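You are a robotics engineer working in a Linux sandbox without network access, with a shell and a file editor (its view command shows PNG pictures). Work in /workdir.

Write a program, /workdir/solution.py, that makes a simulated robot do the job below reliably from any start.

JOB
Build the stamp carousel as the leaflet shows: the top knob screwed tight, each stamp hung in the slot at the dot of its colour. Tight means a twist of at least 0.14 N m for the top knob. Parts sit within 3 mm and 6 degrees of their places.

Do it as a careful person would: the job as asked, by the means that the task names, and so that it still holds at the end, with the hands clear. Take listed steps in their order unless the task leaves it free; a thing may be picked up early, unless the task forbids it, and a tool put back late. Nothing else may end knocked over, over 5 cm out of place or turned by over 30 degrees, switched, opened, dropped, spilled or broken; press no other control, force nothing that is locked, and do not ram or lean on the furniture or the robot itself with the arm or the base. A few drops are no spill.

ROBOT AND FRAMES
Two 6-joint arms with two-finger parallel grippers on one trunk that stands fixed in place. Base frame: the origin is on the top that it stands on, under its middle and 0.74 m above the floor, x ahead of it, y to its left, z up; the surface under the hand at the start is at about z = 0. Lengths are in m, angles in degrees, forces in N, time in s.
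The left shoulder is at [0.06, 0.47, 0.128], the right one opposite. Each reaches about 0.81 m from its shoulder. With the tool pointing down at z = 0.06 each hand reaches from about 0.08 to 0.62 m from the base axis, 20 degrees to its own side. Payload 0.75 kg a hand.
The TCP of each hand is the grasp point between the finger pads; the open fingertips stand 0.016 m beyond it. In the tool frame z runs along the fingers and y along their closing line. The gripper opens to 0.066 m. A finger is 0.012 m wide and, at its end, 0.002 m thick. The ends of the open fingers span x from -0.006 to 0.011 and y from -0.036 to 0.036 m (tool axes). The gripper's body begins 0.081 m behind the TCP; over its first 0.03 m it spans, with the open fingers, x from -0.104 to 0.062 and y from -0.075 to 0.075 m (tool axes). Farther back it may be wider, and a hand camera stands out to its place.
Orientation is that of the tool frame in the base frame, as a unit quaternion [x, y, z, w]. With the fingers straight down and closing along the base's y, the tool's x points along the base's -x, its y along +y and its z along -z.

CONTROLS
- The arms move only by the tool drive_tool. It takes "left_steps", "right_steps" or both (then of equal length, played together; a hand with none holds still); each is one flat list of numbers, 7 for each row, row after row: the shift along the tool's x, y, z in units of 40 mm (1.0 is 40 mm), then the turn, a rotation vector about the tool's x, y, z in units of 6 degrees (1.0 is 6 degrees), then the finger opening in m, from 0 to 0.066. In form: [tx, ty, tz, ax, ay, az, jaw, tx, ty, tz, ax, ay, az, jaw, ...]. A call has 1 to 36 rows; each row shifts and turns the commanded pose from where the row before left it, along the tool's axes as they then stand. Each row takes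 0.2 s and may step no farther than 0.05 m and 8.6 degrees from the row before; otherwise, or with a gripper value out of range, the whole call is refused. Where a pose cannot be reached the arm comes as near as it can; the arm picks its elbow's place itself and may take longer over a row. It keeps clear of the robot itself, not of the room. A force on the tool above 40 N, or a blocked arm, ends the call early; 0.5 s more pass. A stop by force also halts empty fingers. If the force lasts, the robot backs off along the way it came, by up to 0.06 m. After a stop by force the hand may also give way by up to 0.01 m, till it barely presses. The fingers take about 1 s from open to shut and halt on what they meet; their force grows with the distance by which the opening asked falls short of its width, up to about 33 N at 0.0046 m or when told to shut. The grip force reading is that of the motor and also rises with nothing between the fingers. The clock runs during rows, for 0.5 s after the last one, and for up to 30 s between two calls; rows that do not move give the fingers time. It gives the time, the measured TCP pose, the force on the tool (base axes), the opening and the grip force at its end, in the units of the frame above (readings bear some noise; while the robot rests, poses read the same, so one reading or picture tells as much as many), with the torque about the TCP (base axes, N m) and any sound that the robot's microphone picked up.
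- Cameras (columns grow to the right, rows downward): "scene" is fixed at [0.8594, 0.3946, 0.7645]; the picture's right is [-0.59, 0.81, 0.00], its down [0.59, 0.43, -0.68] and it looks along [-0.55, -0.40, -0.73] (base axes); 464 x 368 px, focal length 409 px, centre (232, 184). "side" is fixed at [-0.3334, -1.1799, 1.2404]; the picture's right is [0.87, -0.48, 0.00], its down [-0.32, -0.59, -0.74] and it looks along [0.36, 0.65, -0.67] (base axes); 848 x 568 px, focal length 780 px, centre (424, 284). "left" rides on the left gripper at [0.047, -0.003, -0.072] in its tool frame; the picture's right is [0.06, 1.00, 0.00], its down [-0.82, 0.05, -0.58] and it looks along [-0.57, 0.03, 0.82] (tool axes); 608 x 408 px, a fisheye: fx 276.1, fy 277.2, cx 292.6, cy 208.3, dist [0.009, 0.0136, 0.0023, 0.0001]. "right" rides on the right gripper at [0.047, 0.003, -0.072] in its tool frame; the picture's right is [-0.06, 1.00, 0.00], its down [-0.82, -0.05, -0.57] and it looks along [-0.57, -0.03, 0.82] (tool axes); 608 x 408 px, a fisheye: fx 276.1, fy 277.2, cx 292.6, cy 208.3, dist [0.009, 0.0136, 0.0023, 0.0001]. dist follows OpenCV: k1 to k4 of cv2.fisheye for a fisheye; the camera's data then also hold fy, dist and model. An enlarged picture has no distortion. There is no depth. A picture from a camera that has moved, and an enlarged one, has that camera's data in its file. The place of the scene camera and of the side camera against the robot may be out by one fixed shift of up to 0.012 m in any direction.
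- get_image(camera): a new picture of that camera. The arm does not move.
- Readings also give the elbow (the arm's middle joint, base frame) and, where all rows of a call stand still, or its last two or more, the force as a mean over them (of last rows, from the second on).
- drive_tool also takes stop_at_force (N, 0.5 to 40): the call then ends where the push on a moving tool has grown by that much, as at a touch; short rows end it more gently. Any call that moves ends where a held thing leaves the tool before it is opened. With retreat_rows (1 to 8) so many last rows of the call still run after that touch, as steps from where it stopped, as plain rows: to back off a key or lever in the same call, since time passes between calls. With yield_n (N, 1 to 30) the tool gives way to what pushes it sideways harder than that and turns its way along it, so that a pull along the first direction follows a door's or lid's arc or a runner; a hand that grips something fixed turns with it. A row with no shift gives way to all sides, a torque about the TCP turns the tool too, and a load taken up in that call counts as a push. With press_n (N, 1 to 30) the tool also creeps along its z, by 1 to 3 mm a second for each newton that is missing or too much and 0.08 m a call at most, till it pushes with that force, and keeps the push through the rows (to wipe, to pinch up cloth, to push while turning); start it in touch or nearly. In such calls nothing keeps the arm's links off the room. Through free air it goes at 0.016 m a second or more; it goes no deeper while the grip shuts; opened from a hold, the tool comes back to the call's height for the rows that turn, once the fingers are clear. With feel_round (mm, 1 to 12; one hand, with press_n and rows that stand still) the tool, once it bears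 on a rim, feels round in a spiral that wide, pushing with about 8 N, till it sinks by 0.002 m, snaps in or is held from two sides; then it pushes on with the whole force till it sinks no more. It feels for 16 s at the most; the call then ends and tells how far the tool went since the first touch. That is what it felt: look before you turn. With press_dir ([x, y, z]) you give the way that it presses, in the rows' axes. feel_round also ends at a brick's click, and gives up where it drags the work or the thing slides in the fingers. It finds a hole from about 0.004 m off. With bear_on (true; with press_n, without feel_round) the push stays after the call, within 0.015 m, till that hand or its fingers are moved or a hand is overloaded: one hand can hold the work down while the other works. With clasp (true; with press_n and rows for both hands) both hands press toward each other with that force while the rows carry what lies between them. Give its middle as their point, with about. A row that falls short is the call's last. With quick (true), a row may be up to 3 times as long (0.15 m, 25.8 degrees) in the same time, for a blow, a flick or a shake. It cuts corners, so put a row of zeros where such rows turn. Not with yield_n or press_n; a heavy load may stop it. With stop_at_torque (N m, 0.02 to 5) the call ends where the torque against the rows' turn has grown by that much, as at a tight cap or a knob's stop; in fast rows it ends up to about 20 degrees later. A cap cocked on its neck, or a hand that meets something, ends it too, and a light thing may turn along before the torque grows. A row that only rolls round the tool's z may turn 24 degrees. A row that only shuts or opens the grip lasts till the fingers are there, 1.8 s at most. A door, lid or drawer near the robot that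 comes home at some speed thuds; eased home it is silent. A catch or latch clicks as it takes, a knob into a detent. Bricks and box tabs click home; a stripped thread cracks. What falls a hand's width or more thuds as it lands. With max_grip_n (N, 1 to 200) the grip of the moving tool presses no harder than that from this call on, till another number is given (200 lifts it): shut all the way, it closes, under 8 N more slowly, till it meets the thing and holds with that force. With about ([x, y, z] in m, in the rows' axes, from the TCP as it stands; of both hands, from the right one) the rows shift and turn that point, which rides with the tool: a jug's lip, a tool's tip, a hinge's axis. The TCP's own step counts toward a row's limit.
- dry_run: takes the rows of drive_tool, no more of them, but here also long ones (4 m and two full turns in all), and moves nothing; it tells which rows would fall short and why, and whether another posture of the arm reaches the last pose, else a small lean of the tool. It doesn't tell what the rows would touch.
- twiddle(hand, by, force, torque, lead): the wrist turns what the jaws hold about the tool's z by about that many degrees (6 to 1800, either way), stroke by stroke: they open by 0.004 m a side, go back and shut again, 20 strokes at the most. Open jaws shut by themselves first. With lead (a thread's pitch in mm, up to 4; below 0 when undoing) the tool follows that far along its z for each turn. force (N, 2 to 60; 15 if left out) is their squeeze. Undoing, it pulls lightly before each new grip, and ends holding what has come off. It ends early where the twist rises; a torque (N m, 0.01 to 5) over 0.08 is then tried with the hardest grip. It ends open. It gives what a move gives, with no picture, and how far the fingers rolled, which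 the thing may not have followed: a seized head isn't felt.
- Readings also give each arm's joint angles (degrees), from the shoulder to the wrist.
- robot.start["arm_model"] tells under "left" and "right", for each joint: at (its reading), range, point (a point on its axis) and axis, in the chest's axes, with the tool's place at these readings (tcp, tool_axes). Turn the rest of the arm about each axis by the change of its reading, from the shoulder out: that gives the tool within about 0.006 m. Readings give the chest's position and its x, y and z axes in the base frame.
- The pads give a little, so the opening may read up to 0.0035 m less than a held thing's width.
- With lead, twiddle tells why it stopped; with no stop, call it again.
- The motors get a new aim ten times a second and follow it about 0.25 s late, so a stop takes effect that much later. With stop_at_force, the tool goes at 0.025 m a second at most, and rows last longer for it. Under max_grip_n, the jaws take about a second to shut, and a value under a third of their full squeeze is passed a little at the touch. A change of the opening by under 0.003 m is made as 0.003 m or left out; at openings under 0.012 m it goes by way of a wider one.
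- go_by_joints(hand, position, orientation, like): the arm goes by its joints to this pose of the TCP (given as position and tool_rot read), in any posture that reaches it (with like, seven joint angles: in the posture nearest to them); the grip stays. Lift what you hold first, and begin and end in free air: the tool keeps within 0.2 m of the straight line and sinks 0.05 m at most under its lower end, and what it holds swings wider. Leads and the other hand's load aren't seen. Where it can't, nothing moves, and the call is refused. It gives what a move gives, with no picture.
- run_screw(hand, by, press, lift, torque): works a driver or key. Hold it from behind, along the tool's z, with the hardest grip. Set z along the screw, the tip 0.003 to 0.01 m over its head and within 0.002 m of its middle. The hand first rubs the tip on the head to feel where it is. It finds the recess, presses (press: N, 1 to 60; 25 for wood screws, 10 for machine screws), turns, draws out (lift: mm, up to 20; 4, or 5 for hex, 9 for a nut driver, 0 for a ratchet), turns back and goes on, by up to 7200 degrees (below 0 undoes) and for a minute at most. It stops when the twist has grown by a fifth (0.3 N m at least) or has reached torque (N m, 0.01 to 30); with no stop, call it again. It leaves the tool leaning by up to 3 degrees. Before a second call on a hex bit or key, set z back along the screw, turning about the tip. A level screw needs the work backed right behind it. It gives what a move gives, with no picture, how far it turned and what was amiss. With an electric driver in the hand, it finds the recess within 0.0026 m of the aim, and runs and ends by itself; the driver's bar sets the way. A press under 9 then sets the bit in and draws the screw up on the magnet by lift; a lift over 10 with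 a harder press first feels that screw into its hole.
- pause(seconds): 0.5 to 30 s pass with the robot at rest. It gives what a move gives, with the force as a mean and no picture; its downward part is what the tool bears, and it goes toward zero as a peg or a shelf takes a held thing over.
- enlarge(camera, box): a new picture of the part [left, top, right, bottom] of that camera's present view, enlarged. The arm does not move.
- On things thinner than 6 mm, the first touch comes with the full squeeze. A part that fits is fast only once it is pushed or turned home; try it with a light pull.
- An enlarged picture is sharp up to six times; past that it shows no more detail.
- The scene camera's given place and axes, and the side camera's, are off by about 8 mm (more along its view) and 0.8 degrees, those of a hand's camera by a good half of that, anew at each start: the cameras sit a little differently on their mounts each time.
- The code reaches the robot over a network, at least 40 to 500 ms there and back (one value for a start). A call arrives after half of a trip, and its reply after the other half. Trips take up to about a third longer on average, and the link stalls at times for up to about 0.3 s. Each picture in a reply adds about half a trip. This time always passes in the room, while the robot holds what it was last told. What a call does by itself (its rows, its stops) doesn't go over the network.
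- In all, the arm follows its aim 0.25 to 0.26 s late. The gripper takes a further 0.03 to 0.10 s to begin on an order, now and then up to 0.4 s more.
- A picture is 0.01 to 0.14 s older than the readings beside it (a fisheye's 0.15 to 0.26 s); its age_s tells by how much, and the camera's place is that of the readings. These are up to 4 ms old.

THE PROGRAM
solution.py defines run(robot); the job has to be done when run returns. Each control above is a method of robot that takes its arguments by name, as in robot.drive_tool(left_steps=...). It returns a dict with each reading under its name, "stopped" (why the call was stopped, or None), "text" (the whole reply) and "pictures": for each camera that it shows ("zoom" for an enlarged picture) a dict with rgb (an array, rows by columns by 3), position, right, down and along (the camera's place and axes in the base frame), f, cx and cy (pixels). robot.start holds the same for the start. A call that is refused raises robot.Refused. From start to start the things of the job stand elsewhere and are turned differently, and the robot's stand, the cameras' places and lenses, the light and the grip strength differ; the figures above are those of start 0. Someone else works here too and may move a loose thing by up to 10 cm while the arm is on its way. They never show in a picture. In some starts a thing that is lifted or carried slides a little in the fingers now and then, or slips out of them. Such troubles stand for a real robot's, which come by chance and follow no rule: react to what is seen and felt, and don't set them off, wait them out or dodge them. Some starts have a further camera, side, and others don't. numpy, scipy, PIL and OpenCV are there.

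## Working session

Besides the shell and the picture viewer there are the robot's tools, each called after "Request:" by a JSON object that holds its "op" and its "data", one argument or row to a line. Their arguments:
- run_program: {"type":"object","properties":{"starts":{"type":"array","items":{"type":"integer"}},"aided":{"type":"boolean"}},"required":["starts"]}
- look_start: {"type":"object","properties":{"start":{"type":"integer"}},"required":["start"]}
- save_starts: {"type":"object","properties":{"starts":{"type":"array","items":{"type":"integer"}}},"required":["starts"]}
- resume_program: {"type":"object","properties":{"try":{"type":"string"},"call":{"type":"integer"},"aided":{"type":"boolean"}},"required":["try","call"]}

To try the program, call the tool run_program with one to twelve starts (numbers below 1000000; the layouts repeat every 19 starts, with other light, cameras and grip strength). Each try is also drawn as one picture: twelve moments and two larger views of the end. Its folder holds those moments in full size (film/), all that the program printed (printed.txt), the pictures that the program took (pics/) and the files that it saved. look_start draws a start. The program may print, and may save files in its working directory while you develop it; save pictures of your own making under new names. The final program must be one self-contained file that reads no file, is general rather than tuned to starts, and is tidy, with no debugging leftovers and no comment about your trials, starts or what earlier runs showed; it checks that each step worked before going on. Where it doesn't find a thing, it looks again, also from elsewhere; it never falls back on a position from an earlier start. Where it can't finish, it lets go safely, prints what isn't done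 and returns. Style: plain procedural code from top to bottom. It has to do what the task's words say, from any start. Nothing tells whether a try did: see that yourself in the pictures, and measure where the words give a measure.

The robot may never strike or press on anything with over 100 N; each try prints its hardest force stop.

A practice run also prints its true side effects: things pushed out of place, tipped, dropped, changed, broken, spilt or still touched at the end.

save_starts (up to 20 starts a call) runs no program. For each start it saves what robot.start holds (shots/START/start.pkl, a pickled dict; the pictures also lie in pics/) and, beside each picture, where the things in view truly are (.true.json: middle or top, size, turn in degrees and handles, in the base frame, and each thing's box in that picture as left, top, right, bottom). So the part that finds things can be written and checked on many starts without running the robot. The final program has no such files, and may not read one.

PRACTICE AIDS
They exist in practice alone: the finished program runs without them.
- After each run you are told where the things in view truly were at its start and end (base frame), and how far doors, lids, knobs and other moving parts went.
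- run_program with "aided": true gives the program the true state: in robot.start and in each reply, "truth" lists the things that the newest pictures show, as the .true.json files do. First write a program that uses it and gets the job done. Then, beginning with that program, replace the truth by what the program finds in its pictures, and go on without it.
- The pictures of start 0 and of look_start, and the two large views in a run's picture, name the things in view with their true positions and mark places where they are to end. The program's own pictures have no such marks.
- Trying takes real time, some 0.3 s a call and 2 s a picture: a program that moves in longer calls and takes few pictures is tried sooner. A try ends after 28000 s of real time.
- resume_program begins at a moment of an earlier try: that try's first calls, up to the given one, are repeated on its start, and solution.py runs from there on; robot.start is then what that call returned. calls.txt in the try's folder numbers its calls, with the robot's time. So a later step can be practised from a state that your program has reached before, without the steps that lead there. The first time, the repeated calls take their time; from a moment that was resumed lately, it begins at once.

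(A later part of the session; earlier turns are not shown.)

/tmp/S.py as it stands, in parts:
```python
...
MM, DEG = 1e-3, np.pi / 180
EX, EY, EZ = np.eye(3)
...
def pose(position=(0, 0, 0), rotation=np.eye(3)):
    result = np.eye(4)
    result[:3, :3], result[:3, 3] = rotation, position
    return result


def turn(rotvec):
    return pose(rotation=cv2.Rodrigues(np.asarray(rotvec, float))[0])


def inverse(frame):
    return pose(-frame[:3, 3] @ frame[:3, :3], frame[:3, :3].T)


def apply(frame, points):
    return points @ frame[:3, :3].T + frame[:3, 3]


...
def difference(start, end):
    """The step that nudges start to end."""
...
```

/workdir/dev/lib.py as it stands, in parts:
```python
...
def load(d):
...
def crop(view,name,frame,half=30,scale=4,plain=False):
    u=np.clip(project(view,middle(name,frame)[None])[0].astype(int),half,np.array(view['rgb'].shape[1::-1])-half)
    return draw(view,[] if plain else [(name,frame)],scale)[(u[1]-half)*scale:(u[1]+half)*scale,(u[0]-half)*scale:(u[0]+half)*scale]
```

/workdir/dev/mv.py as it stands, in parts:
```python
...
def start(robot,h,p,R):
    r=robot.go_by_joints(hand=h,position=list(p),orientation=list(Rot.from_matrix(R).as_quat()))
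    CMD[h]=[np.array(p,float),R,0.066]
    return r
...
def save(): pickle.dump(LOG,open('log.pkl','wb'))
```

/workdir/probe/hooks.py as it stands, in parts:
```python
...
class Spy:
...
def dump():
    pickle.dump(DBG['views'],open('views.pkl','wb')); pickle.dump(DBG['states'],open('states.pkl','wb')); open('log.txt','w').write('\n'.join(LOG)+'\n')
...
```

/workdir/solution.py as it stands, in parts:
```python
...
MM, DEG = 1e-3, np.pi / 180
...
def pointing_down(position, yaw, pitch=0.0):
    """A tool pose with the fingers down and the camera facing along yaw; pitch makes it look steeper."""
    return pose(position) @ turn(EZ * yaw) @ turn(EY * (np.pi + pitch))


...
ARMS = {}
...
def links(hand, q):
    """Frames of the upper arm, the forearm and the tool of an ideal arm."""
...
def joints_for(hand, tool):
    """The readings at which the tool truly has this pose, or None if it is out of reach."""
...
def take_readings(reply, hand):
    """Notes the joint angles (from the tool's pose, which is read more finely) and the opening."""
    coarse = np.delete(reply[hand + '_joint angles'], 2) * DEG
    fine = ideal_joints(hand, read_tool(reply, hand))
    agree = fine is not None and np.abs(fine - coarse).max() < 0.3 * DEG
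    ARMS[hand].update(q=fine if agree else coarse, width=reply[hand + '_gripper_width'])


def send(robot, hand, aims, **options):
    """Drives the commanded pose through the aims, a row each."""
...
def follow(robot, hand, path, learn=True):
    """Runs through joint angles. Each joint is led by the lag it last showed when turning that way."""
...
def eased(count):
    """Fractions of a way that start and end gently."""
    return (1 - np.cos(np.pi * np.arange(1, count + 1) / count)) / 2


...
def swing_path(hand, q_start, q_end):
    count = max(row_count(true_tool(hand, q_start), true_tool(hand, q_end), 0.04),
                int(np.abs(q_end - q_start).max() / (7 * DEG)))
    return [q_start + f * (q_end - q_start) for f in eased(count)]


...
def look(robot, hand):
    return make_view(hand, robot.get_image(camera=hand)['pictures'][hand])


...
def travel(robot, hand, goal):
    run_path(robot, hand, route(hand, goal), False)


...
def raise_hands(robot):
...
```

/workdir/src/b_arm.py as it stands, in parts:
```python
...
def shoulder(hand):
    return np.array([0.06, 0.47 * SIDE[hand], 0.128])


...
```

```bash
cd /workdir && cat > probe/p3.py <<'E'
def run(robot):
    robot=Spy(robot); R=[]
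    raise_hands(robot); h='left'; a=ARMS[h]
    def go(orders,tag,rest=1):
        aims=[links(h,o)[2] for o in orders]; r=send(robot,h,aims+aims[-1:]*rest); a['order']=orders[-1]
        R.append((tag,orders[-1].copy(),a['q'].copy(),np.r_[r[h+'_wrist_force'],r[h+'_torque']],r['clock']))
    goal=pointing_down((.2,.0,.26),-75*DEG,-25*DEG); travel(robot,h,goal); o=a['order'].copy()
    go([o],'rest'); 
    for k in range(3):
        r=robot.pause(seconds=1.5); take_readings(r,h); R.append(('pause',o.copy(),a['q'].copy(),np.r_[r[h+'_wrist_force'],r[h+'_torque']],r['clock']))
    for sgn,n in ((1,18),(-1,24),(1,18)):
        for k in range(n):
            o=o+sgn*.1*DEG*np.array([.5,1,1,1,1,1]); go([o],'step')
        r=robot.pause(seconds=3); take_readings(r,h); R.append(('pause',o.copy(),a['q'].copy(),np.r_[r[h+'_wrist_force'],r[h+'_torque']],r['clock']))
    for amp,rows in ((2,2),(2,6),(4,3),(4,10),(1.5,1)):
        for sgn in (-1,1):
            n=o+sgn*amp*DEG; go([o+(n-o)*f for f in eased(rows)],'big%g/%d'%(amp,rows)); o=n; go([o],'again')
    rng=np.random.default_rng(0); home=None
    for k in range(14):
        while True:
            g=pointing_down((rng.uniform(.2,.4),rng.uniform(0,.4),rng.uniform(.22,.3)),rng.uniform(-120,20)*DEG,rng.uniform(-40,20)*DEG)
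            if joints_for(h,g) is not None: break
        follow(robot,h,swing_path(h,a['q'],joints_for(h,g)),False); o=a['order'].copy()
        for sgn in (1,-1):
            n=o+sgn*2.5*DEG; go([o+(n-o)*f for f in eased(5)],'pose%+d'%sgn); o=n
    pickle.dump(R,open('fr.pkl','wb')); dump()
E
cat src/*.py probe/hooks.py probe/p3.py > solution.py && python -c "import solution"
```

```text
(no output)
```

Request:
{"op": "run_program", "data": {
  "starts": [22,34]
}}

```text
start 22: the program ran to its end; ended at 217 s after 136 calls; force stops 0; side effects: none; picture: runs/012_start22/film.png
truly, at the start (base frame, m): carousel foot middle [0.365, 0.01, 0.083], turned -90.0 degrees; chrome column middle [0.418, 0.372, 0.038], turned 144.0 degrees; brass bearing middle [0.352, 0.355, 0.013], turned -93.0 degrees; slotted plate middle [0.353, 0.242, 0.02], turned -93.0 degrees; teal collar middle [0.292, 0.358, 0.018], turned -93.0 degrees; clip dish middle [0.4, -0.388, 0.018], turned -90.0 degrees; round stamp middle [0.4, -0.2, 0.04], turned -90.0 degrees; round stamp middle [0.32, -0.258, 0.04], turned -90.0 degrees; round stamp middle [0.371, -0.312, 0.04], turned -94.0 degrees; round stamp middle [0.32, -0.142, 0.04], turned -90.0 degrees; round stamp middle [0.32, -0.316, 0.04], turned -90.0 degrees; round stamp middle [0.504, -0.27, 0.013], turned 92.0 degrees; round stamp middle [0.32, -0.2, 0.04], turned -90.0 degrees; round stamp middle [0.4, -0.142, 0.04], turned -90.0 degrees; top knob middle [0.339, -0.377, 0.019], turned 44.0 degrees; leaflet middle [0.604, 0.0, 0.133], turned -89.0 degrees
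truly, at the end (base frame, m): carousel foot middle [0.365, 0.01, 0.083], turned -90.0 degrees; chrome column middle [0.418, 0.372, 0.038], turned 144.0 degrees; brass bearing middle [0.352, 0.355, 0.013], turned -93.0 degrees; slotted plate middle [0.353, 0.242, 0.02], turned -93.0 degrees; teal collar middle [0.292, 0.358, 0.018], turned -93.0 degrees; clip dish middle [0.4, -0.388, 0.018], turned -90.0 degrees; round stamp middle [0.4, -0.2, 0.04], turned -90.0 degrees; round stamp middle [0.32, -0.258, 0.04], turned -90.0 degrees; round stamp middle [0.371, -0.312, 0.04], turned -94.0 degrees; round stamp middle [0.32, -0.142, 0.04], turned -90.0 degrees; round stamp middle [0.32, -0.316, 0.04], turned -90.0 degrees; round stamp middle [0.504, -0.27, 0.013], turned 92.0 degrees; round stamp middle [0.32, -0.2, 0.04], turned -90.0 degrees; round stamp middle [0.4, -0.142, 0.04], turned -90.0 degrees; top knob middle [0.339, -0.377, 0.019], turned 44.0 degrees; carousel parts board middle [0.348, 0.275, 0.004], turned -93.0 degrees

start 34: the program ran to its end; ended at 259 s after 136 calls; force stops 0; side effects: none; picture: runs/012_start34/film.png
truly, at the start (base frame, m): carousel foot middle [0.365, 0.01, 0.083], turned -90.0 degrees; chrome column middle [0.41, 0.385, 0.038], turned 35.0 degrees; brass bearing middle [0.334, 0.351, 0.013], turned -93.0 degrees; slotted plate middle [0.333, 0.238, 0.02], turned -93.0 degrees; teal collar middle [0.274, 0.355, 0.018], turned -93.0 degrees; clip dish middle [0.441, -0.352, 0.018], turned -9.0 degrees; round stamp middle [0.4, -0.2, 0.04], turned -90.0 degrees; round stamp middle [0.283, -0.249, 0.04], turned -146.0 degrees; round stamp middle [0.375, -0.316, 0.04], turned 34.0 degrees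; round stamp middle [0.32, -0.142, 0.04], turned -90.0 degrees; round stamp middle [0.295, -0.314, 0.04], turned -17.0 degrees; round stamp middle [0.4, -0.258, 0.04], turned -90.0 degrees; round stamp middle [0.32, -0.2, 0.04], turned -90.0 degrees; round stamp middle [0.4, -0.142, 0.04], turned -90.0 degrees; top knob middle [0.33, -0.411, 0.019], turned 134.0 degrees; stamp board middle [0.355, -0.27, 0.004], turned -90.0 degrees
truly, at the end (base frame, m): carousel foot middle [0.365, 0.01, 0.083], turned -90.0 degrees; chrome column middle [0.41, 0.385, 0.038], turned 35.0 degrees; brass bearing middle [0.334, 0.351, 0.013], turned -93.0 degrees; slotted plate middle [0.333, 0.238, 0.02], turned -93.0 degrees; teal collar middle [0.274, 0.355, 0.018], turned -93.0 degrees; clip dish middle [0.441, -0.352, 0.018], turned -9.0 degrees; round stamp middle [0.4, -0.2, 0.04], turned -90.0 degrees; round stamp middle [0.283, -0.249, 0.04], turned -146.0 degrees; round stamp middle [0.375, -0.316, 0.04], turned 34.0 degrees; round stamp middle [0.32, -0.142, 0.04], turned -90.0 degrees; round stamp middle [0.295, -0.314, 0.04], turned -17.0 degrees; round stamp middle [0.4, -0.258, 0.04], turned -90.0 degrees; round stamp middle [0.32, -0.2, 0.04], turned -90.0 degrees; round stamp middle [0.4, -0.142, 0.04], turned -90.0 degrees; top knob middle [0.33, -0.411, 0.019], turned 134.0 degrees; carousel parts board middle [0.329, 0.271, 0.004], turned -93.0 degrees
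```

```bash
cd /workdir && cat > t35.py <<'E'
import pickle,numpy as np,cv2
from PIL import Image
D=np.pi/180
im=np.full((600,1260,3),255,np.uint8)
for r,s in enumerate((22,34)):
    R=pickle.load(open(f'runs/012_start{s}/fr.pkl','rb'))
    S=[x for x in R if x[0] in('step','pause','rest')]
    O=np.array([x[1] for x in S])/D; Q=np.array([x[2] for x in S])/D; Q=Q-O[0]; O=O-O[0]
    for j in range(6):
        c=np.array([j*210+70,r*300+180]); k=70*(1.6 if j==0 else .8)
        P=(c+np.c_[O[:,j],-(Q[:,j]-Q[0,j])]*k).astype(int)
        cv2.polylines(im,[P],False,(150,150,255),1)
        for p,x in zip(P,S): cv2.circle(im,tuple(p.tolist()),2,(255,0,0) if x[0]=='pause' else (0,0,0),-1)
    if s==22:
        for x in R:
            if x[0][:3] in('big','aga'): print(x[0].ljust(9),np.round((x[2]-x[1])/D,2))
    P=[x for x in R if x[0][:4]=='pose']
    L=np.array([(x[2]-x[1])/D for x in P]); print(s,'half',np.round(((L[1::2]-L[::2])/2).mean(0),2),np.round(((L[1::2]-L[::2])/2).std(0),2),'mid',np.round(((L[1::2]+L[::2])/2).mean(0),2),np.round(((L[1::2]+L[::2])/2).std(0),2))
Image.fromarray(im).save('pics/a.png')
E
python t35.py
```

```text
big2/2    [ 0.22  1.45  1.44 -0.16 -0.03  0.27]
again     [ 0.22  1.45  1.44 -0.16 -0.03  0.27]
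big2/2    [ 0.02  0.33 -0.09 -0.14 -0.09 -0.03]
again     [ 0.02  0.33 -0.07 -0.14 -0.11 -0.03]
big2/6    [-0.04  1.86  0.68  0.51  0.53 -0.  ]
again     [0.03 1.82 0.71 0.29 0.49 0.19]
big2/6    [-0.12  0.27 -0.07 -0.06 -0.03 -0.27]
again     [-0.11  0.26 -0.02 -0.07 -0.08 -0.26]
big4/3    [ 0.19  1.71  0.83 -0.    0.25  0.43]
again     [ 0.2   1.74  0.76 -0.    0.29  0.44]
big4/3    [ 0.06  0.57 -0.37 -0.46  0.16  0.13]
again     [ 0.06  0.55 -0.32 -0.46  0.13  0.13]
big4/10   [ 0.05  1.68  0.44 -0.01  0.25 -0.29]
again     [ 0.09  1.68  0.42 -0.05  0.29 -0.18]
big4/10   [-0.07  0.34  0.18 -0.37 -0.31 -0.03]
again     [-0.07  0.34  0.18 -0.37 -0.31 -0.03]
big1.5/1  [-0.17  1.73  0.76  0.2   0.38 -0.18]
again     [-0.18  1.73  0.75  0.2   0.39 -0.2 ]
big1.5/1  [-0.02  0.3   0.38 -0.1  -0.52 -0.18]
again     [-0.02  0.3   0.38 -0.1  -0.52 -0.18]
22 half [0.09 0.6  0.4  0.18 0.27 0.07] [0.07 0.16 0.13 0.1  0.12 0.08] mid [ 0.04  0.75  0.41 -0.09  0.06  0.03] [0.07 0.28 0.16 0.15 0.09 0.12]
34 half [0.16 0.59 0.29 0.16 0.32 0.08] [0.08 0.18 0.14 0.08 0.17 0.11] mid [-0.04  0.7   0.5  -0.07 -0.03 -0.11] [0.11 0.2  0.19 0.14 0.26 0.13]
```

View /workdir/pics/a.png

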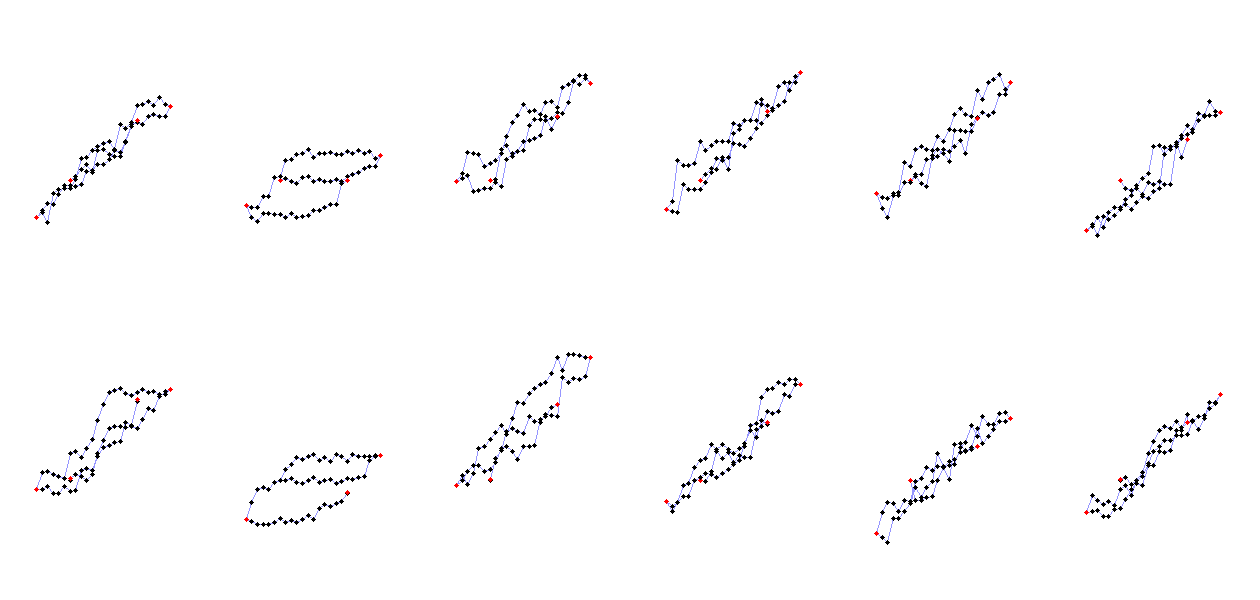

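```bash
cd /workdir && cat > t36.py <<'E'
from dev.lib import *
R=pickle.load(open('runs/012_start22/fr.pkl','rb'))
def jac(q):
    T=links('left',q)[2]; return np.stack([difference(T,links('left',q+1e-6*e)[2])/1e-6 for e in np.eye(6)],1)
for x in R[:46]:
    d=difference(links('left',x[1])[2],links('left',x[2])[2])
    print(x[0][:1],' '.join('%5.2f'%v for v in (x[2]-x[1])/DEG),'|',' '.join('%5.1f'%v for v in d[:3]/MM),'|',' '.join('%5.2f'%v for v in (jac(x[2]).T@x[3])[:5]))
s=pickle.load(open('shots/0/start.pkl','rb')); print(s['left_tool_rot'],s['left_position'],s['left_joint angles'])
E
python t36.py
```

```text
r  0.04  1.62  0.17 -0.18  0.08  0.38 |   1.1  -3.0 -15.1 |  0.16 -0.49 -3.68  0.16 -2.52
p  0.04  1.62  0.17 -0.18  0.08  0.38 |   1.1  -3.0 -15.1 |  0.21 -0.45 -3.41  0.10 -2.32
p  0.04  1.62  0.17 -0.18  0.08  0.38 |   1.1  -3.0 -15.1 |  0.15 -0.14 -3.09  0.10 -2.21
p  0.04  1.62  0.17 -0.18  0.08  0.38 |   1.1  -3.0 -15.1 |  0.10 -0.66 -3.75  0.12 -2.50
s  0.02  1.54  0.07 -0.19  0.04  0.14 |   1.3  -3.1 -13.7 | -0.09  0.31 -1.74 -0.04 -1.67
s  0.04  1.39  0.51 -0.18 -0.19 -0.01 |   0.9  -2.3 -14.9 |  0.03 -0.11 -2.07 -0.04 -1.58
s  0.03  1.27  0.47 -0.30 -0.34 -0.07 |   1.5  -2.4 -13.5 |  0.07 -0.18 -2.82  0.01 -2.15
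s -0.09  1.27  0.18 -0.18  0.11 -0.28 |   1.9  -1.6 -12.2 | -0.38  0.85 -0.10 -0.20 -0.64
s  0.05  1.19  0.17 -0.49  0.12 -0.16 |   1.6  -1.4 -11.5 | -0.29 -0.60 -2.69 -0.16 -1.68
s  0.02  1.00  0.09  0.05 -0.06 -0.29 |   0.3  -2.2  -9.0 |  0.20 -0.74 -1.81 -0.03 -1.14
s -0.08  0.94  0.44  0.03 -0.30 -0.34 |   1.1  -1.6 -10.5 |  0.04 -0.45 -1.82 -0.04 -1.30
s -0.15  0.79  0.45  0.09  0.16 -0.49 |   0.9   0.3  -9.9 | -0.08  0.51  1.37 -0.16  0.67
s -0.20  0.69  0.35 -0.01  0.06 -0.59 |   1.7   0.1  -8.3 | -0.20 -0.92 -1.30 -0.17 -0.47
s -0.11  0.64  0.22 -0.12 -0.05  0.03 |   1.6  -0.5  -6.8 |  0.27 -0.26  0.17  0.08  0.11
s -0.01  0.50  0.16 -0.28 -0.15  0.09 |   1.3  -0.8  -5.1 | -0.17 -1.38 -1.84 -0.04 -0.79
s -0.04  0.48  0.17 -0.23 -0.01  0.15 |   1.2  -0.2  -5.2 |  0.04 -0.38  0.08 -0.09  0.05
s -0.11  0.41  0.05 -0.24 -0.03 -0.07 |   1.9  -0.3  -3.8 |  0.17 -1.40 -1.78  0.02 -0.75
s -0.09  0.35  0.15 -0.25 -0.18  0.04 |   1.8  -0.4  -3.7 | -0.53 -1.28 -1.09 -0.30 -0.46
s -0.13  0.33  0.43 -0.28 -0.23  0.01 |   1.9   0.4  -5.3 | -0.12 -0.67 -0.63 -0.08 -0.19
s -0.19  0.26  0.44 -0.04  0.01 -0.07 |   1.4   1.2  -5.0 | -0.43 -0.18  1.21 -0.29  0.83
s -0.24  0.16  0.34 -0.14 -0.09 -0.17 |   2.2   1.0  -3.4 | -0.38 -1.03 -0.73 -0.21 -0.04
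s -0.20  0.26  0.09 -0.05  0.02 -0.21 |   1.9   0.3  -2.8 |  0.25 -0.93 -0.87  0.02 -0.42
p -0.20  0.26  0.09 -0.05  0.02 -0.21 |   1.9   0.3  -2.8 | -0.10 -1.58 -1.24 -0.13 -0.43
s -0.13  0.31  0.28 -0.03 -0.01 -0.09 |   1.1   0.5  -4.4 | -0.32 -1.08 -0.55 -0.06 -0.05
s -0.02  0.54  0.27 -0.18  0.37  0.19 |   0.5   1.1  -6.8 |  0.10 -0.55 -0.27  0.16  0.22
s -0.04  0.60  0.45  0.07  0.37  0.03 |  -0.3   1.3  -8.4 | -0.57  0.83  1.31 -0.19  0.65
s  0.05  0.74  0.47  0.08  0.41  0.18 |  -1.0   1.0  -9.8 | -0.19  0.14  0.50 -0.15  0.46
s  0.07  0.80  0.51 -0.19  0.22 -0.02 |  -0.1   0.6 -10.4 |  0.11  0.81  2.24 -0.03  1.48
s  0.11  0.93  0.26 -0.06  0.48  0.00 |  -0.9   0.2 -10.2 |  0.06  0.55  1.30 -0.05  0.81
s  0.01  0.97  0.47  0.07  0.12  0.03 |  -0.2  -0.4 -11.4 | -0.06 -0.33 -1.12 -0.02 -0.54
s  0.01  1.08  0.55  0.21  0.24 -0.02 |  -0.7  -0.1 -13.0 |  0.02  0.68  1.15 -0.04  0.53
s  0.09  1.21  0.44 -0.02  0.45  0.09 |  -0.7  -0.1 -13.8 |  0.07  1.79  2.55  0.08  1.07
s -0.08  1.29  0.61  0.08  0.44  0.04 |   0.3   0.5 -15.5 |  0.17  1.91  1.90 -0.00  0.52
s  0.03  1.39  0.69  0.09  0.29  0.31 |  -0.5  -0.3 -16.8 | -0.31  1.18 -0.16 -0.07 -0.59
s  0.07  1.43  0.92  0.22  0.17  0.38 |  -1.3  -0.3 -18.4 | -0.06  1.37  0.44  0.03 -0.11
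s  0.09  1.66  0.81  0.00  0.35  0.01 |  -0.7  -0.4 -20.0 | -0.30  2.40  1.84 -0.04  0.55
s  0.11  1.70  0.80  0.11  0.21  0.01 |  -1.0  -1.2 -20.0 | -0.11  1.72  1.29 -0.01  0.32
s  0.10  1.78  0.65  0.21  0.32 -0.02 |  -1.1  -1.6 -19.9 | -0.47  1.71  0.46 -0.05 -0.23
s  0.13  1.79  0.44  0.23  0.47 -0.08 |  -1.5  -1.9 -18.8 |  0.54  1.29 -0.28  0.24 -0.62
s -0.00  1.86  0.42  0.25  0.53 -0.06 |  -0.4  -1.7 -19.4 |  0.50  2.27  1.75  0.19  0.25
s -0.03  1.69  0.45  0.51  0.32 -0.13 |  -0.9  -2.1 -17.9 | -0.02  0.60 -1.31  0.06 -1.14
s  0.02  1.77  0.51  0.22  0.49 -0.14 |  -0.5  -1.5 -19.3 |  0.07  2.38  1.80  0.07  0.18
s  0.06  1.53  0.82  0.29  0.06 -0.12 |  -1.0  -1.7 -18.7 | -0.01  1.03 -1.03  0.07 -1.11
s  0.08  1.62  0.94  0.38  0.13  0.03 |  -1.5  -1.5 -20.3 |  0.37  1.85  1.53  0.19  0.32
s -0.13  1.53  1.06  0.58  0.14 -0.21 |  -0.5  -0.8 -20.4 | -0.33  2.09  1.56 -0.13  0.38
s  0.00  1.63  0.78 -0.07  0.26  0.08 |   0.6  -1.1 -19.6 | -0.39  2.06  1.37 -0.08  0.12
[0.003, 1.0, 0.007, -0.006] [0.3479, 0.0541, 0.2151] [55.3, 34.3, 0.0, 41.7, 0.1, 105.1, 55.0]
```

```bash
cd /workdir && cat > probe/p3.py <<'E'
def run(robot):
    robot=Spy(robot); R=[]
    raise_hands(robot); h='left'; a=ARMS[h]
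    def go(orders,tag,rest=1):
        aims=[links(h,o)[2] for o in orders]; r=send(robot,h,aims+aims[-1:]*rest); a['order']=orders[-1]
        v=look(robot,h)
        R.append((tag,orders[-1].copy(),a['q'].copy(),np.delete(r[h+'_joint angles'],2)*DEG,v['q'],v['rgb'].astype(np.uint8),r['text']))
    goal=pointing_down((.24,.08,.26),-35*DEG,-15*DEG); travel(robot,h,goal); o=a['order'].copy()
    go([o],'rest')
    for sgn,n in ((1,18),(-1,22)):
        for k in range(n):
            o=o+sgn*.1*DEG*np.array([.5,1,1,1,1,1]); go([o],'step')
    for amp,rows in ((2,2),(2,6),(4,3),(4,10),(1.5,1)):
        for sgn in (1,-1):
            n=o+sgn*amp*DEG; go([o+(n-o)*f for f in eased(rows)],'big%g/%d'%(amp,rows)); o=n; go([o],'again')
    pickle.dump(R,open('fr.pkl','wb'))
E
cat src/*.py probe/hooks.py probe/p3.py > solution.py && python -c "import solution"
```

```text
(no output)
```

Request:
{"op": "run_program", "data": {
  "starts": [34]
}}

```text
start 34: the program ran to its end; ended at 146 s after 129 calls; force stops 0; side effects: none; picture: runs/013_start34/film.png
truly, at the start (base frame, m): carousel foot middle [0.365, 0.01, 0.083], turned -90.0 degrees; chrome column middle [0.41, 0.385, 0.038], turned 35.0 degrees; brass bearing middle [0.334, 0.351, 0.013], turned -93.0 degrees; slotted plate middle [0.333, 0.238, 0.02], turned -93.0 degrees; teal collar middle [0.274, 0.355, 0.018], turned -93.0 degrees; clip dish middle [0.441, -0.352, 0.018], turned -9.0 degrees; round stamp middle [0.4, -0.2, 0.04], turned -90.0 degrees; round stamp middle [0.283, -0.249, 0.04], turned -146.0 degrees; round stamp middle [0.375, -0.316, 0.04], turned 34.0 degrees; round stamp middle [0.32, -0.142, 0.04], turned -90.0 degrees; round stamp middle [0.295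, -0.314, 0.04], turned -17.0 degrees; round stamp middle [0.4, -0.258, 0.04], turned -90.0 degrees; round stamp middle [0.32, -0.2, 0.04], turned -90.0 degrees; round stamp middle [0.4, -0.142, 0.04], turned -90.0 degrees; top knob middle [0.33, -0.411, 0.019], turned 134.0 degrees; stamp board middle [0.355, -0.27, 0.004], turned -90.0 degrees
truly, at the end (base frame, m): carousel foot middle [0.365, 0.01, 0.083], turned -90.0 degrees; chrome column middle [0.41, 0.385, 0.038], turned 35.0 degrees; brass bearing middle [0.334, 0.351, 0.013], turned -93.0 degrees; slotted plate middle [0.333, 0.238, 0.02], turned -93.0 degrees; teal collar middle [0.274, 0.355, 0.018], turned -93.0 degrees; clip dish middle [0.441, -0.352, 0.018], turned -9.0 degrees; round stamp middle [0.4, -0.2, 0.04], turned -90.0 degrees; round stamp middle [0.283, -0.249, 0.04], turned -146.0 degrees; round stamp middle [0.375, -0.316, 0.04], turned 34.0 degrees; round stamp middle [0.32, -0.142, 0.04], turned -90.0 degrees; round stamp middle [0.295, -0.314, 0.04], turned -17.0 degrees; round stamp middle [0.4, -0.258, 0.04], turned -90.0 degrees; round stamp middle [0.32, -0.2, 0.04], turned -90.0 degrees; round stamp middle [0.4, -0.142, 0.04], turned -90.0 degrees; top knob middle [0.33, -0.411, 0.019], turned 134.0 degrees; carousel parts board middle [0.329, 0.271, 0.004], turned -93.0 degrees
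```

```bash
cd /workdir && cat > t36.py <<'E'
from dev.lib import *
R=pickle.load(open('runs/013_start34/fr.pkl','rb'))
f=lambda v:' '.join('%5.2f'%x for x in v/DEG)
for x in R[:24]+R[41:]: print(x[0][:8].ljust(8),f(x[4]-x[1]),'|',f(x[3]-x[4]),'|',f((x[2]-x[4])[:3]))
print(np.std([(x[3]-x[4])/DEG for x in R],0),np.std([(x[2]-x[4])/DEG for x in R],0))
E
python t36.py
```

```text
rest     -0.28  1.55  0.04  0.35  0.04 -0.38 | -0.01 -0.04  0.05 -0.06  0.04  0.07 |  0.02 -0.00 -0.03
step     -0.33  1.32  0.36  0.25 -0.13 -0.43 | -0.01 -0.01  0.04 -0.06  0.01  0.02 |  0.03 -0.04  0.07
step     -0.32  1.28  0.28  0.17 -0.21 -0.44 |  0.03 -0.08  0.12  0.02 -0.01  0.03 |  0.05 -0.01 -0.00
step     -0.33  1.18  0.28  0.13 -0.17 -0.49 | -0.01 -0.07  0.02 -0.04  0.05  0.08 |  0.01 -0.04  0.01
step     -0.35  1.13  0.38  0.01 -0.26 -0.52 |  0.05 -0.13  0.12 -0.02  0.05  0.01 | -0.01 -0.12  0.10
step     -0.25  0.98  0.52 -0.03 -0.27 -0.46 |  0.11 -0.07 -0.02  0.02  0.05  0.05 |  0.09 -0.04  0.06
step     -0.14  0.93  0.34 -0.07 -0.26 -0.37 |  0.04 -0.03  0.06 -0.04  0.05  0.06 |  0.05 -0.08  0.14
step     -0.21  0.79  0.29  0.07 -0.11 -0.48 |  0.06 -0.09  0.11  0.02  0.00  0.07 |  0.03 -0.09  0.12
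step     -0.14  0.70  0.36 -0.02 -0.23 -0.41 |  0.05  0.01  0.04  0.01  0.11  0.00 |  0.02 -0.03 -0.01
step     -0.19  0.59  0.25  0.14 -0.13 -0.49 |  0.04  0.02  0.05 -0.04  0.02 -0.02 |  0.05 -0.08  0.12
step     -0.24  0.51  0.19  0.04 -0.24 -0.59 |  0.04 -0.00  0.11 -0.04  0.02  0.07 |  0.06 -0.13  0.18
step     -0.02  0.37  0.13 -0.23 -0.24  0.09 |  0.07  0.03 -0.03  0.02  0.03 -0.00 |  0.05 -0.01  0.02
step     -0.06  0.27  0.22  0.06 -0.26 -0.02 |  0.06  0.03 -0.02  0.03  0.05  0.01 |  0.02  0.06 -0.12
step     -0.15  0.22  0.09 -0.01 -0.18 -0.15 |  0.00 -0.01  0.01  0.01  0.06  0.04 |  0.08 -0.03  0.01
step     -0.20  0.21  0.04 -0.12 -0.28 -0.24 |  0.00 -0.01  0.06  0.02  0.07  0.03 |  0.05 -0.04  0.02
step     -0.22  0.17  0.32 -0.22 -0.39 -0.25 |  0.08 -0.06 -0.02  0.01  0.08  0.04 |  0.04 -0.04  0.03
step     -0.26  0.13  0.29  0.03 -0.52 -0.36 |  0.06 -0.02  0.01 -0.04  0.11  0.05 | -0.03 -0.04 -0.01
step     -0.30  0.40  0.19 -0.00 -0.14 -0.46 |  0.06 -0.09  0.01 -0.00  0.03  0.04 |  0.04 -0.06  0.06
step     -0.28  0.28  0.21 -0.12 -0.22 -0.46 | -0.02  0.02 -0.01  0.01  0.01  0.05 |  0.04 -0.03  0.04
step     -0.24  0.44  0.27 -0.01  0.11 -0.39 | -0.00 -0.03  0.13  0.01 -0.02  0.08 |  0.05 -0.05  0.11
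step     -0.19  0.53  0.38  0.12  0.20 -0.28 | -0.00 -0.03  0.12 -0.02 -0.01  0.07 |  0.03 -0.11  0.19
step     -0.15  0.60  0.55  0.20 -0.15 -0.20 |  0.01  0.01  0.05 -0.01  0.04  0.09 |  0.06  0.01 -0.01
step     -0.08  0.74  0.60 -0.08 -0.01 -0.05 | -0.02 -0.03 -0.00 -0.03  0.10  0.04 |  0.02  0.02 -0.08
step     -0.03  0.83  0.69  0.03  0.09  0.05 | -0.02 -0.03  0.01 -0.03  0.09  0.04 |  0.02  0.03 -0.09
big2/2   -0.10  0.19 -0.10 -0.27 -0.08 -0.08 |  0.01 -0.08  0.10  0.06 -0.03  0.07 | -0.03 -0.10  0.15
again    -0.10  0.19 -0.10 -0.27 -0.08 -0.08 |  0.01 -0.08  0.10  0.06 -0.03  0.07 | -0.03 -0.10  0.15
big2/2    0.24  1.66  0.40  0.03  0.62  0.09 |  0.07 -0.06  0.10 -0.03  0.06  0.10 |  0.04 -0.08  0.12
again     0.24  1.66  0.40  0.03  0.62  0.09 |  0.07 -0.06  0.10 -0.03  0.06  0.10 |  0.04 -0.08  0.12
big2/6   -0.25  0.31  0.26 -0.14 -0.25 -0.15 |  0.05 -0.01  0.04  0.04  0.04  0.03 |  0.08 -0.08  0.13
again    -0.25  0.31  0.26 -0.14 -0.25 -0.15 |  0.06 -0.01  0.04  0.04  0.03  0.03 |  0.08 -0.08  0.13
big2/6    0.12  1.35  0.98  0.08 -0.03  0.05 | -0.01 -0.04  0.12  0.01  0.02  0.04 |  0.04 -0.12  0.20
again     0.12  1.35  0.98  0.08 -0.03  0.05 | -0.01 -0.04  0.12  0.01  0.02  0.04 |  0.04 -0.12  0.17
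big4/3   -0.12  0.15  0.28 -0.07 -0.31 -0.21 |  0.02 -0.04  0.02 -0.03  0.09 -0.00 |  0.03  0.02 -0.04
again    -0.12  0.15  0.30 -0.07 -0.32 -0.21 |  0.02 -0.05 -0.00  0.06  0.11 -0.00 |  0.03  0.02 -0.04
big4/3   -0.16  1.34  1.35  0.27 -0.28 -0.22 | -0.03 -0.03  0.05  0.03  0.06  0.01 |  0.03  0.04 -0.09
again    -0.16  1.34  1.35  0.27 -0.28 -0.22 | -0.03 -0.03  0.05  0.03  0.06  0.01 |  0.05 -0.06  0.05
big4/10  -0.33  0.33 -0.15 -0.10 -0.09 -0.21 |  0.04 -0.02  0.05 -0.01  0.08 -0.00 |  0.01 -0.03  0.04
again    -0.33  0.33 -0.15 -0.10 -0.09 -0.21 |  0.04 -0.02  0.05 -0.01  0.08 -0.00 |  0.01 -0.03  0.04
big4/10   0.11  1.65  1.00  0.17  0.12 -0.07 | -0.00 -0.04  0.10  0.02  0.06  0.06 |  0.03  0.02 -0.01
again     0.11  1.65  1.00  0.17  0.12 -0.07 | -0.00 -0.04  0.10  0.02  0.06  0.06 |  0.03  0.02 -0.01
big1.5/1 -0.13  0.22  0.53  0.03 -0.08 -0.27 |  0.04 -0.02  0.07 -0.03 -0.03  0.06 |  0.01 -0.09  0.10
again    -0.13  0.22  0.53  0.03 -0.08 -0.27 |  0.04 -0.02  0.07 -0.03 -0.03  0.06 |  0.02 -0.10  0.11
big1.5/1 -0.07  1.08  0.93  0.14 -0.06 -0.17 | -0.02  0.22  0.07  0.16  0.35 -0.04 | -0.03  0.18  0.06
again    -0.07  1.08  0.93  0.14 -0.06 -0.17 | -0.02  0.02  0.07 -0.04  0.05 -0.04 |  0.04  0.05 -0.06
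[0.04 0.05 0.05 0.04 0.06 0.03] [0.03 0.06 0.08 0.06 0.09 0.06]
```

```bash
cd /workdir && python - <<'E'
from PIL import Image
im=Image.open('runs/011_start22/film.png'); print(im.size); w,h=im.size
im.crop((0,int(h*.55),w,h)).save('pics/a.png')
E
```

```text
(1280, 1000)
```

View /workdir/pics/a.png

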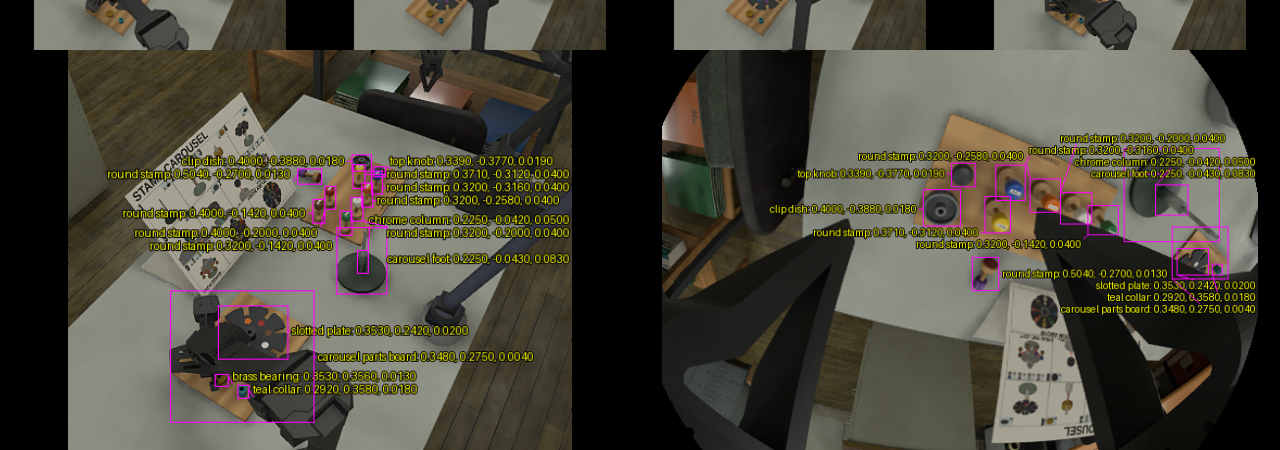

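```bash
cd /workdir && cat > t38.py <<'E'
from dev.lib import *
X=[];Y=[];S_=[]
for s in (22,34):
    P=[x for x in pickle.load(open(f'runs/012_start{s}/fr.pkl','rb')) if x[0][:4]=='pose']
    for a,b in zip(P[::2],P[1::2]):
        q=(a[2]+b[2])/2; u,f,t=links('left',q); r=lambda p:np.hypot(*(p-shoulder('left'))[:2])
        X.append([1,r(t[:3,3]-.15*t[:3,2]),r(t[:3,3]-.15*t[:3,2])-apply(inverse(pose(shoulder('left'))@turn(-q[0]*EZ)),f[:3,3])[0]]); Y.append(((a[2]-a[1])+(b[2]-b[1]))/2/DEG)
X,Y=np.array(X),np.array(Y)
for j,cols in ((1,[0,1]),(1,[1]),(2,[0,2]),(2,[2])):
    for sl in (slice(0,14),slice(14,28)):
        c=np.linalg.lstsq(X[sl][:,cols],Y[sl,j],rcond=None)[0]; print(j,cols,c,np.std(Y[sl,j]-X[sl][:,cols]@c))
print(X[:,1].min(),X[:,1].max(),X[:,2].min())
E
python t38.py
```

```text
1 [0, 1] [-0.25  2.8 ] 0.11695228121343258
1 [0, 1] [0.01 1.94] 0.10132116113021283
1 [1] [2.16] 0.13059540115681667
1 [1] [1.95] 0.10133278606401622
2 [0, 2] [-2.4   9.34] 0.11448232512032287
2 [0, 2] [0.47 0.1 ] 0.19120964359431886
2 [2] [1.37] 0.15131869982958387
2 [2] [1.66] 0.19217157497597584
0.18919323140594493 0.467714422964085 0.274191820826462
```

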